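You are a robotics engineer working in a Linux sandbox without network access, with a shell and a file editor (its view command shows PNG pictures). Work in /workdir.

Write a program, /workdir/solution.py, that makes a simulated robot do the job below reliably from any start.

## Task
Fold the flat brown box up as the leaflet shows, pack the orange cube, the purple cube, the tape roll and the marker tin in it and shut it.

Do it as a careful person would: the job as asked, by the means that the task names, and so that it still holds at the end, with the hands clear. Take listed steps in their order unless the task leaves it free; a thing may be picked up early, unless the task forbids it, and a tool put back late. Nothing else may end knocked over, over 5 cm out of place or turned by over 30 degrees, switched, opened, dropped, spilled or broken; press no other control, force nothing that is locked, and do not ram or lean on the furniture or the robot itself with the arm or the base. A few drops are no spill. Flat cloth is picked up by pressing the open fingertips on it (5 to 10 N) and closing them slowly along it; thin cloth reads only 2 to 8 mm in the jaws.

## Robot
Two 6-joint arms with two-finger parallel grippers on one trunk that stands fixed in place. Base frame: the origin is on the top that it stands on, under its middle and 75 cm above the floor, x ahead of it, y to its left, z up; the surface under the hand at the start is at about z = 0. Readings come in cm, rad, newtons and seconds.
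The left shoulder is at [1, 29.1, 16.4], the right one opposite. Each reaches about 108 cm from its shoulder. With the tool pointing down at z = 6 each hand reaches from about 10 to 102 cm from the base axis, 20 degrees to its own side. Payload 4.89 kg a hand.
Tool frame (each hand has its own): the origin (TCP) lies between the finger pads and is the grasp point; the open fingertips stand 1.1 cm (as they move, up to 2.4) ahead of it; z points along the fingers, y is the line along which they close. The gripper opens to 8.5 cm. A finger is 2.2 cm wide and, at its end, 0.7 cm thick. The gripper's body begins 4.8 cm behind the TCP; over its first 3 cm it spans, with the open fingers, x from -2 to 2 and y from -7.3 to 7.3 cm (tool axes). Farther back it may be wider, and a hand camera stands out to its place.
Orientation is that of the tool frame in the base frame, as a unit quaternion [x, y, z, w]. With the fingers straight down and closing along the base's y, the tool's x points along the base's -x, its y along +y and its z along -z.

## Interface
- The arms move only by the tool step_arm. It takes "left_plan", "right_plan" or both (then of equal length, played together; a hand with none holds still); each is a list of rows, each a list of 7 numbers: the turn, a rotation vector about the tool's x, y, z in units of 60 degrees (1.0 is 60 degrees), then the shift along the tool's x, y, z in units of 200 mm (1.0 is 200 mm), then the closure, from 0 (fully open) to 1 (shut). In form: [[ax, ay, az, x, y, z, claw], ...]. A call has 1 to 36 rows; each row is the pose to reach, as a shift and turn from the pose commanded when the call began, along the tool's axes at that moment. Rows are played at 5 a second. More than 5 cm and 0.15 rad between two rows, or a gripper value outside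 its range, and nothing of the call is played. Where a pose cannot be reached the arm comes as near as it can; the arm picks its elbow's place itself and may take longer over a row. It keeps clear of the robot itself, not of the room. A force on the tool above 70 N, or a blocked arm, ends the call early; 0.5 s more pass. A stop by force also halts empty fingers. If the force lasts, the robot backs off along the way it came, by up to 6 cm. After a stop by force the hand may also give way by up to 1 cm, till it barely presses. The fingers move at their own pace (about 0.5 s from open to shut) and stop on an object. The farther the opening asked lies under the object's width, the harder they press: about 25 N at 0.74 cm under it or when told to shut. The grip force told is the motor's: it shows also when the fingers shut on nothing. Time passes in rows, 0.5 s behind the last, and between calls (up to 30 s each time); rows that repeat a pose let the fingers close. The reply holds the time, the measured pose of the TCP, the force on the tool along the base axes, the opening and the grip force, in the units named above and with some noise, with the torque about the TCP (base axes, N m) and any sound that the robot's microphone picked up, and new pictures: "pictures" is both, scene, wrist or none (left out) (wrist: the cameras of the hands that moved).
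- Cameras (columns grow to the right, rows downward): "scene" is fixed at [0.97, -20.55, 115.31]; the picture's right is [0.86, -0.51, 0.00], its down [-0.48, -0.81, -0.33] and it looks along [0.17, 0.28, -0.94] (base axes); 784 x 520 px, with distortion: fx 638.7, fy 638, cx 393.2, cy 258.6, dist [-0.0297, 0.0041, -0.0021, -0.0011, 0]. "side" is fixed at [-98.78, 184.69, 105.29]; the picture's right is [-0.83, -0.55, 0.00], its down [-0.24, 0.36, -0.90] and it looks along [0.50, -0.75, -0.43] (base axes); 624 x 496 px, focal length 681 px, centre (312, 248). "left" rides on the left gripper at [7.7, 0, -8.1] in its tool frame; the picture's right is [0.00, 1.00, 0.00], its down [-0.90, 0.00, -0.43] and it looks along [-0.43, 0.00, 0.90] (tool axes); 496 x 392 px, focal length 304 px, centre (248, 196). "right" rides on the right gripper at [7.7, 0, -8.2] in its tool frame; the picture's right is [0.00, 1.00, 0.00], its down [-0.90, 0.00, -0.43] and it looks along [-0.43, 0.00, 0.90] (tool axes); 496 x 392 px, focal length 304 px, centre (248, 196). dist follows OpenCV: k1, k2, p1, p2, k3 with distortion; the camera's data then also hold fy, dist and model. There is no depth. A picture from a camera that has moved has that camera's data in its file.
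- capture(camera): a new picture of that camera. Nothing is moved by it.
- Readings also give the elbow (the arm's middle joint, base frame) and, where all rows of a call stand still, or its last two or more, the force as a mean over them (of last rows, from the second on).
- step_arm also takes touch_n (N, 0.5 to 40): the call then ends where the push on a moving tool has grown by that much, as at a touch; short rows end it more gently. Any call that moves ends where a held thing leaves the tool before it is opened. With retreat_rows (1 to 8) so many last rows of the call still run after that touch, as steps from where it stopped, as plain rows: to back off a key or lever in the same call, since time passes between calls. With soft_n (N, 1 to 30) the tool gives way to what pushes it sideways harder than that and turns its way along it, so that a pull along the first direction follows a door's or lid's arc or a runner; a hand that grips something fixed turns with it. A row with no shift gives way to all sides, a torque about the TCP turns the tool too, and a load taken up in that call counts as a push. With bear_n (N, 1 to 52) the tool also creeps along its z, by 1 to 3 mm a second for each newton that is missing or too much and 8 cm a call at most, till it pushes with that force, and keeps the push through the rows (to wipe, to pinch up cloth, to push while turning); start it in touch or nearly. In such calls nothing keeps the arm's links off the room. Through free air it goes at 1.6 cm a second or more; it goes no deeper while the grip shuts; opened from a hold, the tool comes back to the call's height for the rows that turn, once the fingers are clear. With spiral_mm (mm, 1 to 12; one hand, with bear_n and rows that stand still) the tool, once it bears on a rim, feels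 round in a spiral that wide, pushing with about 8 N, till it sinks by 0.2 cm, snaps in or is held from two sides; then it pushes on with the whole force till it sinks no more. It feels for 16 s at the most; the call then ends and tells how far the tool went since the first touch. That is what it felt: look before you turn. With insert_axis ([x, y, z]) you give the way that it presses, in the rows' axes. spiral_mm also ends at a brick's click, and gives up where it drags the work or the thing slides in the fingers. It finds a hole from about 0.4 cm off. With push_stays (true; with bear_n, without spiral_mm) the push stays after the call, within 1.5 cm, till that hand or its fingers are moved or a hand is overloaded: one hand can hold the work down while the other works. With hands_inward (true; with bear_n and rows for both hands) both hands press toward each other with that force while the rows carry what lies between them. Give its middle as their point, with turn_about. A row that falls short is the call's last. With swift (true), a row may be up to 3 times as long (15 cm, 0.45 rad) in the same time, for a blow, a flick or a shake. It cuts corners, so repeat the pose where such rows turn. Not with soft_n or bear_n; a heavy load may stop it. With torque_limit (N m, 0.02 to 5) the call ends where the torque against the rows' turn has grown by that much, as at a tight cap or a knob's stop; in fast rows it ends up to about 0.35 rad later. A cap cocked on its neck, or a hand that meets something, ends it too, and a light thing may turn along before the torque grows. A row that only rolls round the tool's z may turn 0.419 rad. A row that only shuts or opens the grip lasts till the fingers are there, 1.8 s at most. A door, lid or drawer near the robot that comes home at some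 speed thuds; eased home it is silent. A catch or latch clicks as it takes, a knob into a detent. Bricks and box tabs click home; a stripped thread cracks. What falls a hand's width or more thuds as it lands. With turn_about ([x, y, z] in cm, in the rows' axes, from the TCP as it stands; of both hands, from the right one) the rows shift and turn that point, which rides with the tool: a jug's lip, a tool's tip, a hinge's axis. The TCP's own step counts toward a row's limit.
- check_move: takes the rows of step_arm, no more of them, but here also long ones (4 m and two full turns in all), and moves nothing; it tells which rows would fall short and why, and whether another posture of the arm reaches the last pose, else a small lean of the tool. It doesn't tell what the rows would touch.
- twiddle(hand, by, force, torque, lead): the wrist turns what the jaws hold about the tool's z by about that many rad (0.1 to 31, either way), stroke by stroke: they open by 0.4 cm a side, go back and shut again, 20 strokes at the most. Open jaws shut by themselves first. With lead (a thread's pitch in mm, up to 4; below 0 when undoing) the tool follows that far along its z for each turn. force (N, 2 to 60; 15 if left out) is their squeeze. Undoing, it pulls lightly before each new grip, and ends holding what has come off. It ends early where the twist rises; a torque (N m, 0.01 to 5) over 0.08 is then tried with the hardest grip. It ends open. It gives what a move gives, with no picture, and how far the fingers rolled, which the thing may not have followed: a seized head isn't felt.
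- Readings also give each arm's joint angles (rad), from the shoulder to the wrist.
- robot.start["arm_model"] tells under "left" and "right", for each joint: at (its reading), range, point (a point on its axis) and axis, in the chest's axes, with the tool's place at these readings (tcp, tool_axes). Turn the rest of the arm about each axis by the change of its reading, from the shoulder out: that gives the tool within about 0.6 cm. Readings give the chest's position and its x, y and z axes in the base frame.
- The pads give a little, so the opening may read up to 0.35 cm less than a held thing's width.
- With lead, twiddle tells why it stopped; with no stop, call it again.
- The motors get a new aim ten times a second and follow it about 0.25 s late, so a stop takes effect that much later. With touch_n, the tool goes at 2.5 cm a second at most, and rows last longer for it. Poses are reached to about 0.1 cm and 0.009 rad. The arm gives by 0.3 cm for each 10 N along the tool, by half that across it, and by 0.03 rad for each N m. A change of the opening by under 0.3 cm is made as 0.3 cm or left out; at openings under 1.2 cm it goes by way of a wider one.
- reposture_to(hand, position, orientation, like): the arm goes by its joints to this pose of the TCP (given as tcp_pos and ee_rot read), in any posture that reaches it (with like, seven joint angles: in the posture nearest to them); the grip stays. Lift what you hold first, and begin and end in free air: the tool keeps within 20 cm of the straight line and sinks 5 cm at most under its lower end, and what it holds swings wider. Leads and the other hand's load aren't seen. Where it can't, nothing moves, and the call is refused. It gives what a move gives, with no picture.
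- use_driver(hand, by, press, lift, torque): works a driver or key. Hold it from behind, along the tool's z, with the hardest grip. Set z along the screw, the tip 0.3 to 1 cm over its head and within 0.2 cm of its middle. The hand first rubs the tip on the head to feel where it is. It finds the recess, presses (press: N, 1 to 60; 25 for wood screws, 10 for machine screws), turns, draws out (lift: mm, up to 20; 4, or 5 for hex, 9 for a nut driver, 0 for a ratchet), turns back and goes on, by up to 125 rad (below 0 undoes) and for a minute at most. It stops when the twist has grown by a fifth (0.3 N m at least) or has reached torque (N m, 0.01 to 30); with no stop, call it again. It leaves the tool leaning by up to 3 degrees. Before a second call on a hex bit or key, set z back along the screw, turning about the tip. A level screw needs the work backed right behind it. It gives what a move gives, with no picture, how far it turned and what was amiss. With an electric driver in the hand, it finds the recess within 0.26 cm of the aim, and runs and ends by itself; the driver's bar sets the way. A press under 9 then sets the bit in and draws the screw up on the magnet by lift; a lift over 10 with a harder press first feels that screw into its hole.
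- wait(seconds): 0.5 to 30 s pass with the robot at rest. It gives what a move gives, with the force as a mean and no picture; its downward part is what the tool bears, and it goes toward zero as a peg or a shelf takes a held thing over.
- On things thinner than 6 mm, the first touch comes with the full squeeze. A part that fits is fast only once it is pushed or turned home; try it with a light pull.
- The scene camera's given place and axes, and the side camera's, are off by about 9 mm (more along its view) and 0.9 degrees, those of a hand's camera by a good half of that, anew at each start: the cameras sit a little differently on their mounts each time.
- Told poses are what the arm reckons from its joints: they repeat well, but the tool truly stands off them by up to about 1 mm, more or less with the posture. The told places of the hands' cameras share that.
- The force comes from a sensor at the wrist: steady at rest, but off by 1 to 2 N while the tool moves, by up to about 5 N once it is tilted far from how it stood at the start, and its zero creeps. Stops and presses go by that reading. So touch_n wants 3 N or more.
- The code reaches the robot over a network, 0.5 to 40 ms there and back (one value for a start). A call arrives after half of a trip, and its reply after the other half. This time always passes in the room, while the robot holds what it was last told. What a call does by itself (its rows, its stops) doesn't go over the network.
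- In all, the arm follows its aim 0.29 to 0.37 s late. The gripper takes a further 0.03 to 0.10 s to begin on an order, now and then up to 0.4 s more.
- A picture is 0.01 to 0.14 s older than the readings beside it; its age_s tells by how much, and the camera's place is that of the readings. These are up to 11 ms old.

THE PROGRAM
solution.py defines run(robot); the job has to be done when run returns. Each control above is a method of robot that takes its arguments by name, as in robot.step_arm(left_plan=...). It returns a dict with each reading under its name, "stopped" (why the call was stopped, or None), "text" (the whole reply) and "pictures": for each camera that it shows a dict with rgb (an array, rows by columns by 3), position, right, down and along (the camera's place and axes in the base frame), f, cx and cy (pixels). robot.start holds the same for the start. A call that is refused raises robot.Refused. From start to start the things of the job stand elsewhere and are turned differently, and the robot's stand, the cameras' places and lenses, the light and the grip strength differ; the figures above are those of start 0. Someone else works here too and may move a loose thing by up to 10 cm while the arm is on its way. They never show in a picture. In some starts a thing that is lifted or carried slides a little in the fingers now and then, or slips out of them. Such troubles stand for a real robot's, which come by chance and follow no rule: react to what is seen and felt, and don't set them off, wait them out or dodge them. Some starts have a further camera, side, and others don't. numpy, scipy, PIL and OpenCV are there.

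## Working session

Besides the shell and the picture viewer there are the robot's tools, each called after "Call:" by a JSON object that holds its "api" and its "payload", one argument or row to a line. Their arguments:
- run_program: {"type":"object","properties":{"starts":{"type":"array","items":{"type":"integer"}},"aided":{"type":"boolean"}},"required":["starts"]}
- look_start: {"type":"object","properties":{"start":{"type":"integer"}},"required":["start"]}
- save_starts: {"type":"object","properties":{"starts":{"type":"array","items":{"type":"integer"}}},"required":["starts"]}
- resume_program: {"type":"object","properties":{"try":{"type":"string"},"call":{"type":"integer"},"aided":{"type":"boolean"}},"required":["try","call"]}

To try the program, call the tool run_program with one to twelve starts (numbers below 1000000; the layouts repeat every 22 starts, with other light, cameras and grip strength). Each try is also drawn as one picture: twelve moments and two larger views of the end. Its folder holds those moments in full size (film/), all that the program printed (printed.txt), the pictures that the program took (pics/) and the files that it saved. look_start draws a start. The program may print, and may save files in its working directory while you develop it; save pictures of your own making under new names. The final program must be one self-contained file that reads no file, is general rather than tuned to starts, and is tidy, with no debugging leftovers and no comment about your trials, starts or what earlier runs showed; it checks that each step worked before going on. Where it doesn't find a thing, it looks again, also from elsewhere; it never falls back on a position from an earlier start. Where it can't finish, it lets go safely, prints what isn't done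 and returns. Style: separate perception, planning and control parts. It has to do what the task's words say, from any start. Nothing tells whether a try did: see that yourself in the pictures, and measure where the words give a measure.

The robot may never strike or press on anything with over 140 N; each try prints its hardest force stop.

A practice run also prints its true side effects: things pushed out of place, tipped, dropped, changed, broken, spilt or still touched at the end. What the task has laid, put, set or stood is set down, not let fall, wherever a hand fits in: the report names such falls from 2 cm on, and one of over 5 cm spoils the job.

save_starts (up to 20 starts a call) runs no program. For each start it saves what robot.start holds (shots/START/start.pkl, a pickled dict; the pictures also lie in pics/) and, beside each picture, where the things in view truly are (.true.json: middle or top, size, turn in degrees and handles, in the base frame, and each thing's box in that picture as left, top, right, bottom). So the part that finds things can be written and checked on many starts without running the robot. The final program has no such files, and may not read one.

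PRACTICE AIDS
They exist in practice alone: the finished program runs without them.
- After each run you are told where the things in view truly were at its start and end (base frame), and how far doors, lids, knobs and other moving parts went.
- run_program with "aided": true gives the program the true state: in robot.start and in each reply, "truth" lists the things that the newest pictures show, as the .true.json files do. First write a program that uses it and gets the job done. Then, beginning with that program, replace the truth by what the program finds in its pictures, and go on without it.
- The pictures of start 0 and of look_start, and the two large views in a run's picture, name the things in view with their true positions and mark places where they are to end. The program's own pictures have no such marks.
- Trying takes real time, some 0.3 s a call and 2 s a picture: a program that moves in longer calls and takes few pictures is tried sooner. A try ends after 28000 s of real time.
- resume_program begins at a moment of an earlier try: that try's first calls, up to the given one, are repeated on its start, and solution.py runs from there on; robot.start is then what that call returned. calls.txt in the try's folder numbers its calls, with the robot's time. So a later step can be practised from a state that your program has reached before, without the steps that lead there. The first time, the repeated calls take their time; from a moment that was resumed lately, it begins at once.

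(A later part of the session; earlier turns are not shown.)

```bash
cd /workdir && wc -l src/*.py && cat src/00_head.py src/10_geometry.py
```

```text
    19 src/00_head.py
   355 src/10_geometry.py
   287 src/20_perception.py
   100 src/30_motion.py
   624 src/40_strokes.py
   154 src/50_control.py
   105 src/55_eyes.py
   542 src/60_folder.py
   119 src/70_job.py
  2305 total
"""Fold the flat box as its leaflet shows, pack the four goods in it and shut it.

Parts: geometry, models, perception, planning, control, and the job's steps.
Lengths are in cm, forces in N, joint angles in rad and all other angles in degrees.
"""
import re
from collections import namedtuple
from contextlib import suppress
from dataclasses import dataclass, field, replace
from functools import lru_cache
from itertools import product

import cv2
import numpy as np
from scipy import ndimage, optimize, sparse
from scipy.sparse.csgraph import dijkstra
from scipy.spatial.transform import Rotation


# ======================================================================================
# Geometry
# ======================================================================================
X, Y, Z = np.eye(3)
HANDS = ("left", "right")


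class Failed(Exception):
    """A step of the job did not work."""


class FellShort(Failed):
    """The robot did not take a hand all the way to a pose."""


def other(hand):
    return HANDS[hand == "left"]


def unit(v):
    v = np.asarray(v, float)
    return v / np.linalg.norm(v, axis=-1, keepdims=True)


def wrap(deg, period=360.0):
    return (deg + period / 2) % period - period / 2


def heading(deg):
    return np.array([np.cos(np.radians(deg)), np.sin(np.radians(deg)), 0.0])


def turn(axis, deg):
    """Rotation matrix about a unit axis."""
    k = np.array([[0, -axis[2], axis[1]], [axis[2], 0, -axis[0]], [-axis[1], axis[0], 0]], float)
    a = np.radians(deg)
    return np.eye(3) + np.sin(a) * k + (1 - np.cos(a)) * k @ k


def pose(p=(0, 0, 0), R=np.eye(3)):
    T = np.eye(4)
    T[:3, :3], T[:3, 3] = R, p
    return T


def planar(x, y, yaw):
    return pose((x, y, 0), turn(Z, yaw))


def yaw_of(T):
    return np.degrees(np.arctan2(T[1, 0], T[0, 0]))


def hinge(point, axis, deg):
    R = turn(axis, deg)
    return pose(point - R @ point, R)


def apply(T, points):
    return np.asarray(points, float) @ T[:3, :3].T + T[:3, 3]


def apply_all(Ts, points):
    """The points under each of several transforms."""
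    return points @ np.swapaxes(Ts[..., :3, :3], -1, -2) + Ts[..., None, :3, 3]


def shifted(T, by):
    T = np.array(T)
    T[..., :3, 3] += by
    return T


def blend(A, B, share):
    """The pose that lies this share of the way from A to B."""
    spin = Rotation.from_matrix(A[:3, :3].T @ B[:3, :3]).as_rotvec()
    return pose(A[:3, 3] + share * (B - A)[:3, 3], A[:3, :3] @ Rotation.from_rotvec(share * spin).as_matrix())


def gap(A, B):
    """Distance (cm) and angle (rad) between two poses."""
    cos = (np.trace(A[:3, :3].T @ B[:3, :3]) - 1) / 2
    return np.linalg.norm((A - B)[:3, 3]), np.arccos(np.clip(cos, -1, 1))


def upright(facing, lean=0.0, toward=0.0):
    """Fingers down, the hand camera on the side `facing`, the wrist leaning to the side `toward`."""
    return turn(heading(toward + 90), lean) @ turn(Z, facing) @ np.diag([1.0, -1.0, -1.0])


# ======================================================================================
# Models: the arms
# ======================================================================================
MIRROR = {"left": -1.0, "right": 1.0}
SHOULDER = {"left": np.array([6.0, 42.0, 16.4]), "right": np.array([6.0, -42.0, 16.4])}
UPPER_ARM, FOREARM, WRIST_LINK, TOOL_LENGTH = 42.5, 39.2, 10.0, 24.2
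SHOULDER_OUT, ELBOW_IN, WRIST_OUT = 13.8, 13.1, 12.7
JOINT_LOW = np.array([-2.9, -1.6, 0.3, -1.1, 0.35, -3.03])
JOINT_HIGH = np.array([2.9, 1.9, 2.76, 4.7, 2.8, 3.03])
FULL_OPENING = 8.5


def opening(claw):
    return FULL_OPENING * (1 - claw)


def claw_for(width):
    return float(np.clip(1 - width / FULL_OPENING, 0, 1))


def tip_ahead(claw):
    """How far the fingertips stand ahead of the TCP."""
    return np.interp(claw, [0, 0.25, 0.5, 0.75, 1], [1.1, 1.7, 2.12, 2.33, 2.36])


def at_tip(point, R, claw=1.0, finger=0):
    """The TCP pose that puts the end of one finger (+1, -1), or the middle of both (0), at a point."""
    offset = [0, finger * (opening(claw) / 2 + 0.35), tip_ahead(claw)]
    return pose(np.asarray(point, float) - R @ offset, R)


def joints_for(hand, poses):
    """Joint angles for TCP poses (elbow up, wrist not flipped); NaN where there are none."""
    s, side_step = MIRROR[hand], SHOULDER_OUT - ELBOW_IN + WRIST_OUT
    x, t = poses[..., :3, 0], poses[..., :3, 2]
    r = poses[..., :3, 3] - TOOL_LENGTH * t - SHOULDER[hand]
    dot = lambda a, b: (a * b).sum(-1)
    with np.errstate(invalid="ignore"):
        phi = np.arctan2(r[..., 1], r[..., 0]) - s * np.arcsin(side_step / np.hypot(r[..., 0], r[..., 1]))
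        phi = (phi + np.pi) % (2 * np.pi) - np.pi
        u = np.stack([np.cos(phi), np.sin(phi), 0 * phi], -1)
        psi = np.arctan2(-dot(t, u), -t[..., 2])
        d = u * np.cos(psi)[..., None] - Z * np.sin(psi)[..., None]
        out, up = dot(r, u) - WRIST_LINK * np.cos(psi), r[..., 2] + WRIST_LINK * np.sin(psi)
        elbow = np.arccos((out ** 2 + up ** 2 - UPPER_ARM ** 2 - FOREARM ** 2) / (2 * UPPER_ARM * FOREARM))
        lift = np.arctan2(out, up) - np.arctan2(FOREARM * np.sin(elbow), UPPER_ARM + FOREARM * np.cos(elbow))
        bend = np.arccos(s * (t[..., 1] * u[..., 0] - t[..., 0] * u[..., 1]))
        roll = s * np.arctan2(dot(np.cross(-d, x), t), dot(-d, x))
    return np.stack([s * phi, lift, elbow, lift + elbow - psi, bend, roll], -1)


def arm_frame(hand, q):
    """The vectors that the arm's links run along: shoulder point, up, the joints' common axis, upper
    arm, forearm, wrist link, and the tool's x, y and z."""
    s = MIRROR[hand]
    sin, cos = (lambda a: np.sin(a)[..., None]), (lambda a: np.cos(a)[..., None])
    phi, fore, psi = s * q[..., 0], q[..., 1] + q[..., 2], q[..., 1] + q[..., 2] - q[..., 3]
    u, a = X * cos(phi) + Y * sin(phi), s * (Y * cos(phi) - X * sin(phi))
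    d = u * cos(psi) - Z * sin(psi)
    t = a * cos(q[..., 4]) - (u * sin(psi) + Z * cos(psi)) * sin(q[..., 4])
    x = -d * cos(q[..., 5]) - s * np.cross(t, d) * sin(q[..., 5])
    return np.stack([SHOULDER[hand] + 0 * u, Z + 0 * u, a, u * sin(q[..., 1]) + Z * cos(q[..., 1]),
                     u * sin(fore) + Z * cos(fore), d, x, np.cross(t, x), t], -2)


TCP_MIX = np.array([1, 0, SHOULDER_OUT - ELBOW_IN + WRIST_OUT, UPPER_ARM, FOREARM, WRIST_LINK, 0, 0, TOOL_LENGTH])


def tcp_for(hand, q):
    frame = arm_frame(hand, q)
    T = np.zeros(q.shape[:-1] + (4, 4))
    T[..., :3, :3], T[..., :3, 3], T[..., 3, 3] = np.swapaxes(frame[..., 6:, :], -1, -2), TCP_MIX @ frame, 1
    return T


@lru_cache(None)
def ball_model(claw):
    """The arm as balls: their middles as mixes of arm_frame's vectors, their radii and their parts."""
    inner, wrist = SHOULDER_OUT - ELBOW_IN, TCP_MIX[2]
    balls = [("base", 7.0, 1, z, 0, 0, 0, 0, 0, 0, 0) for z in (-11, -5, 1)]
    balls += [("shoulder", 6.0, 1, 0, a, 0, 0, 0, 0, 0, 0) for a in (7, 11.5, 15.8)]
    balls += [("upper", 5.0, 1, 0, SHOULDER_OUT, h, 0, 0, 0, 0, 0) for h in np.linspace(6, 38, 8)]
    balls += [("elbow", 5.7, 1, 0, a, UPPER_ARM, 0, 0, 0, 0, 0) for a in (2.5, 8.5, 14.5)]
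    balls += [("fore", 4.0, 1, 0, inner, UPPER_ARM, h, 0, 0, 0, 0) for h in np.linspace(5, 35, 8)]
    balls += [("wrist", 4.1, 1, 0, inner + a, UPPER_ARM, FOREARM, 0, 0, 0, 0) for a in (-2, 2, 6, 10)]
    balls += [("wrist", 4.1, 1, 0, wrist, UPPER_ARM, FOREARM, d, 0, 0, 0) for d in (-1, 3, 7, 11)]
    balls += [("wrist", 4.1, 1, 0, wrist, UPPER_ARM, FOREARM, WRIST_LINK, 0, 0, t) for t in (-2, 4)]
    half, tip, knuckle = opening(claw) / 2, tip_ahead(claw), 6.0 - claw
    hand = [("hand", 3.9, 0, 0, z) for z in (-16.5, -13.3, -10.3)]
    hand += [("hand", 1.9, 8.2, 0, -9.2), ("hand", 1.0, 5.5, 0, -10.5), ("hand", 1.9, -3.7, 0, -9.2),
             ("hand", 2.0, 0, 0, -6.6)]
    for s in (1, -1):
        hand += [("hand", 1.8, 0, s * knuckle, -6.6), ("hand", 2.0, 0, s * 2.8, -6.6),
                 ("hand", 1.6, 0, s * (half + 1.8 + knuckle) / 2, (tip - 11.8) / 2),
                 ("link", 1.6, 0, s * (half + 1.6), tip - 5.2),
                 ("pad", 1.1, 0, s * (half + 0.5), tip - 2.9), ("pad", 1.0, 0, s * (half + 0.4), tip - 1.0)]
    balls += [(part, r, *TCP_MIX[:6], x, y, TOOL_LENGTH + z) for part, r, x, y, z in hand]
    return np.array([b[2:] for b in balls], float), np.array([b[1] for b in balls]), np.array([b[0] for b in balls])


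RADII, PARTS = ball_model(0.0)[1:]
HEAVY = np.isin(PARTS, ("base", "shoulder", "upper"))
GRIPPER = np.isin(PARTS, ("hand", "link", "pad"))
GUARD = RADII + 2.0 * HEAVY + 0.5 * np.isin(PARTS, ("upper", "wrist"))  # what the robot keeps from its own links
BULK = RADII + 2.7 * HEAVY  # what other things have to keep from them


def balls_of(hand, q, claw):
    return ball_model(round(float(claw), 2))[0] @ arm_frame(hand, q)


def gripper_balls(poses, claw):
    return apply_all(poses, ball_model(round(float(claw), 2))[0][GRIPPER, 6:] - TOOL_LENGTH * Z)


def ball_gaps(A, ra, B, rb):
    """The least gap between two sets of balls; leading axes broadcast."""
    A, B = A.astype(np.float32), B.astype(np.float32)
    gaps = A @ np.swapaxes(-2 * B, -1, -2)
    gaps += (A * A).sum(-1)[..., :, None]
    gaps += (B * B).sum(-1)[..., None, :] + 0.01
    np.sqrt(gaps, out=gaps)
    gaps -= (ra[:, None] + rb).astype(np.float32)
    return gaps.min((-1, -2))


POST = [((-0.5, 0, 0), (-0.5, 0, 1), 5.4), ((-9, 0, 9), (2.5, 0, 9), 3.0), ((0, 0, 10), (-24, 0, 100), 2.6)]
FEET = {hand: SHOULDER[hand] + np.outer([-11, -5, 1], Z) for hand in HANDS}
TABLE_REAR = -5.0  # the table reaches at least as far back as the post's foot


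def footprints(foot_radius):
    """The post's foot, its bracket and the arms' feet, as rods."""
    return [POST[0], ((-9, 0, 0.5), (2.5, 0, 0.5), 3.0)] + [(foot[0] - 9 * Z, foot[2], foot_radius) for foot in FEET.values()]


def rod_distance(points, rods):
    """Distance to the nearest of some round rods (two ends and a radius each)."""
    distances = []
    for a, b, radius in rods:
        offset, axis = points - np.array(a), np.subtract(b, a)
        offset = offset - np.clip(offset @ axis / (axis @ axis), 0, 1)[..., None] * axis
        distances.append(np.sqrt(np.einsum("...i,...i", offset, offset)) - radius)
    return np.min(distances, axis=0)


# ======================================================================================
# Models: the box, in its own frame (x to its right, y toward the lid, z up from the table)
# ======================================================================================
CARD = 0.3


def mirrored(half):
    return list(half) + [(-x, y) for x, y in reversed(half)]


def box_panels():
    """Each panel's parent, a point on its crease, the crease's axis and its outline when flat."""
    panels = {
        "floor": (None, (0, 0), X, mirrored([(9.4, -9.9), (9.4, 9.9)])),
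        "front": ("floor", (0, -9.9), -X, mirrored([(9.4, -14.9), (9.4, -9.9)])),
        "rim": ("front", (0, -14.9), -X, mirrored([(9.05, -15.55), (9.05, -14.9)])),
        "inner": ("rim", (0, -15.55), -X, mirrored([(8.8, -20.35), (9.05, -15.55)])),
        "back": ("floor", (0, 9.9), X, mirrored([(9.25, 9.9), (9.25, 15.0)])),
        "lid": ("back", (0, 15.0), X, mirrored([(8.85, 15.0), (8.85, 33.7)])),
        "flap": ("lid", (0, 33.7), X, mirrored([(8.4, 33.7), (7.35, 37.75)])),
    }
    for s, name in ((1, "right"), (-1, "left")):
        flip = lambda points, sy=1: [(s * x, sy * y) for x, y in points]
        ear = [(9.65, 9.55), (14.25, 9.55), (14.25, 13.6), (13.3, 15.4), (9.65, 15.4)]
        wing = [(8.85, 15.3), (10.05, 15.8), (11.05, 16.8), (12.05, 18.3), (12.9, 20.0), (12.9, 31.1), (8.85, 32.8)]
        panels[name + " side"] = ("floor", (9.4 * s, 0), -s * Y, flip([(9.4, -9.7), (14.4, -9.7), (14.4, 9.7), (9.4, 9.7)]))
        panels[name + " front ear"] = (name + " side", (0, -9.55), -X, flip(ear, -1))
        panels[name + " back ear"] = (name + " side", (0, 9.55), X, flip(ear))
        panels[name + " wing"] = ("lid", (8.85 * s, 0), -s * Y, flip(wing))
    return {name: Panel(parent, np.array([*point, CARD / 2]), axis, np.array(outline))
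            for name, (parent, point, axis, outline) in panels.items()}


Panel = namedtuple("Panel", "parent point axis outline")
PANELS = box_panels()
SIDES, EARS, WINGS = ([name for name in PANELS if name.endswith(kind)] for kind in ("side", "ear", "wing"))


def panel_frame(name, angles):
    """The transform from the flat blank to where this panel is with the creases at these angles."""
    panel = PANELS[name]
    if panel.parent is None:
        return np.eye(4)
    return panel_frame(panel.parent, angles) @ hinge(panel.point, panel.axis, angles.get(name, 0.0))


def raised_blocks(angles):
    """The panels that are off the table, as blocks: (pose of the middle, half sizes)."""
    blocks = {}
    for name, panel in PANELS.items():
        low, high, frame = panel.outline.min(0), panel.outline.max(0), panel_frame(name, angles)
        if not np.allclose(frame, np.eye(4), atol=0.1):
            blocks[name] = frame @ pose([*(low + high) / 2, CARD / 2]), np.array([*(high - low) / 2, CARD / 2])
    return blocks


def edge_points(outline, spacing, z):
    """Points along a closed outline."""
    corners = np.column_stack([outline, np.full(len(outline), z)])
    return np.concatenate([np.linspace(a, b, int(np.linalg.norm(b - a) / spacing) + 1, endpoint=False)
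                           for a, b in zip(corners, np.roll(corners, -1, 0))])


def box_points(angles):
    return np.concatenate([apply(panel_frame(name, angles), edge_points(panel.outline, 1.2, CARD / 2))
                           for name, panel in PANELS.items()])


def block_distance(points, block):
    T, half = block
    over = np.abs((points - T[..., None, :3, 3]) @ T[..., :3, :3]) - half
    outside = np.maximum(over, 0)
    return np.sqrt(np.einsum("...i,...i", outside, outside)) + np.minimum(over.max(-1), 0)


def blocks_distance(points, blocks):
    distance = np.full(points.shape[:-1], 99.0)
    for block in blocks:
        distance = np.minimum(distance, block_distance(points, block))
    return distance


# The leaflet's stand, in its own frame: x from the middle of its foot away from the reader.
LEAFLET_WIDTH, LEAFLET_DEPTH, LEAFLET_HEIGHT = 42.0, 19.3, 26.5
LEAFLET_UP, LEAFLET_FACE = turn(Y, 30) @ Z, turn(Y, 30) @ -X
LEAFLET_SOLID = np.concatenate([edge_points(np.array([(x0, -22.5), (x0, 22.5), (x1, 22.5), (x1, -22.5)]), 4.0, z)
                                for z, x0, x1 in ((0, -1.0, 20.3), (27.5, 14.5, 20.3))])
TRAY_SIZE, TRAY_RIM = np.array([21.0, 24.0]), 1.3
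GOODS_LEVEL = 0.35  # the height of the tray's floor and of the box's

# A good's frame has its origin under its middle. `period` is the turn after which it looks the same.
Good = namedtuple("Good", "width height radius period")
GOODS = {"orange cube": Good(3.4, 3.4, 2.3, 90), "purple cube": Good(3.4, 3.4, 2.3, 90),
         "tape roll": Good(5.0, 1.9, 2.6, 30), "marker tin": Good(4.9, 2.9, 2.5, 30)}


def leaflet_distance(points, leaflet):
    local = (points - leaflet[:3, 3]) @ leaflet[:3, :3]
    section = np.maximum.reduce([local @ LEAFLET_FACE, -local[..., 0], local[..., 0] - LEAFLET_DEPTH,
                                 local[..., 2] - LEAFLET_HEIGHT])
    beside = np.abs(local[..., 1]) - LEAFLET_WIDTH / 2
    return np.hypot(np.maximum(section, 0), np.maximum(beside, 0)) + np.minimum(np.maximum(section, beside), 0)


def tray_distance(points, tray):
    """Distance to the tray's rim."""
    local = np.abs((points - tray[:3, 3]) @ tray[:3, :3])
    aside = np.abs((local[..., :2] - TRAY_SIZE / 2 + 0.3).max(-1)) - 0.3
    return np.hypot(np.maximum(aside, 0), np.maximum(local[..., 2] - TRAY_RIM, 0))


def goods_distance(points, goods):
    """Distance to the nearest of some goods, given as their poses by name."""
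    distance = np.full(points.shape[:-1], 99.0)
    for name, T in goods.items():
        offset = points - T[:3, 3]
        aside, above = np.hypot(offset[..., 0], offset[..., 1]) - GOODS[name].radius, offset[..., 2] - GOODS[name].height
        distance = np.minimum(distance, np.where(above > 0, np.hypot(np.maximum(aside, 0), above), aside))
    return distance
```

```bash
cd /workdir && cat src/30_motion.py
```

```text
# ======================================================================================
# Planning: free space
# ======================================================================================
@dataclass
class Scene:
    """What is known of the things on the table."""
    box: np.ndarray = None
    angles: dict = field(default_factory=lambda: dict.fromkeys(PANELS, 0.0))
    leaflet: np.ndarray = None
    tray: np.ndarray = None
    clutter: Clutter = Clutter(GROUND[..., 0] > 32, 27.0)  # until the table has been seen
    goods: dict = field(default_factory=dict)  # poses of those outside the box
    packed: dict = field(default_factory=dict)  # poses of those inside, in the box's frame
    slack_wing: str = None

    def forget(self, name):
        self.goods.pop(name, None)
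        self.packed.pop(name, None)

    def furniture_distance(self, points):
        """Distance to all things but the box."""
        distance = np.minimum(self.clutter.distance(points), goods_distance(points, self.goods))
        if self.tray is not None:
            distance = np.minimum(distance, tray_distance(points, self.tray))
        return distance if self.leaflet is None else np.minimum(distance, leaflet_distance(points, self.leaflet))

    def box_distance(self, points):
        """Distance to the raised panels of the box."""
        blocks = raised_blocks(self.angles).values() if self.box is not None else ()
        return blocks_distance(points, [(self.box @ T, half) for T, half in blocks])


def own_clearance(hand, q, balls):
    """How far an arm is from its joints' ends (1 cm for 0.015 rad), from itself, the other's foot and the post."""
    far, fore = GRIPPER | (PARTS == "wrist"), PARTS == "fore"
    room = np.minimum.reduce([
        np.minimum(q - JOINT_LOW, JOINT_HIGH - q).min(-1) / 0.015,
        ball_gaps(balls[..., far, :], RADII[far], balls[..., HEAVY, :], GUARD[HEAVY] + 0.8),
        ball_gaps(balls[..., GRIPPER, :], RADII[GRIPPER], balls[..., fore, :], RADII[fore] + 0.5),
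        ball_gaps(balls[..., 6:, :], GUARD[6:], FEET[other(hand)], GUARD[:3]),
        (rod_distance(balls[..., 6:, :], POST) - RADII[6:]).min(-1) - 0.5])
    return np.nan_to_num(room, nan=-99.0)


def clearance(scene, hand, q, claw, neighbour=None):
    """The least room around an arm at joint angles q. `neighbour` holds the other arm's balls."""
    balls = balls_of(hand, q, claw)
    moving = balls[..., 3:, :]
    room = np.minimum(np.minimum(scene.box_distance(moving), moving[..., 2] - CARD) - BULK[3:],
                      scene.furniture_distance(moving) - RADII[3:]).min(-1)
    room = np.minimum(room, own_clearance(hand, q, balls))
    if neighbour is not None:
        room = np.minimum(room, ball_gaps(balls, GUARD, neighbour, GUARD))
    return np.nan_to_num(room, nan=-99.0)


def joint_line(a, b, step=0.04):
    return np.linspace(a, b, int(np.abs(b - a).max() / step) + 2)


def find_route(room_at, start, goal, margin, tries=400):
    """Joint-space corners of a free way from start to goal (two trees that grow toward each other).
    The way keeps `margin` of room, less only near ends that have less. Returns None if there is none."""
    rng = np.random.default_rng(0)
    ends = np.array([start, goal])
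    end_room = np.minimum(room_at(ends) - 0.25, margin)

    def free_part(a, b):
        line = joint_line(a, b)
        from_ends = np.linalg.norm(line[:, None] - ends, axis=-1)
        needed = np.minimum((end_room + 2.5 * from_ends).min(1), margin)
        blocked = np.flatnonzero(room_at(line) < needed)
        return (line, True) if len(blocked) == 0 else (line[:blocked[0]], False)

    if free_part(start, goal)[1]:
        return [start, goal]
    trees = [[[start]], [[goal]]]
    for k in range(tries):
        target = start + rng.uniform() * (goal - start) + rng.normal(0, 0.25 + 0.5 * k / tries, 6) * [1, 1, 1, 1, 0.6, 2]
        joined = []
        for tree in trees:
            branch = min(tree, key=lambda way: np.linalg.norm(way[-1] - target))
            line, whole = free_part(branch[-1], target)
            if len(line) > 2:
                tree.append(branch + [line[-1] if whole else line[-2]])
                target = tree[-1][-1]
            joined.append(tree[-1] if len(line) > 2 and (whole or not joined) else None)
        if all(way is not None for way in joined):
            way = joined[0] + joined[1][-2::-1]
            way = way if way[0] is start else way[::-1]
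            for _ in range(30):
                dense = np.concatenate([joint_line(a, b, 0.15)[:-1] for a, b in zip(way, way[1:])] + [[goal]])
                i, j = np.sort(rng.integers(len(dense), size=2))
                if j > i + 1 and free_part(dense[i], dense[j])[1]:
                    way = [*dense[:i + 1], *dense[j:]]
            return way
        trees.reverse()
    return None
```

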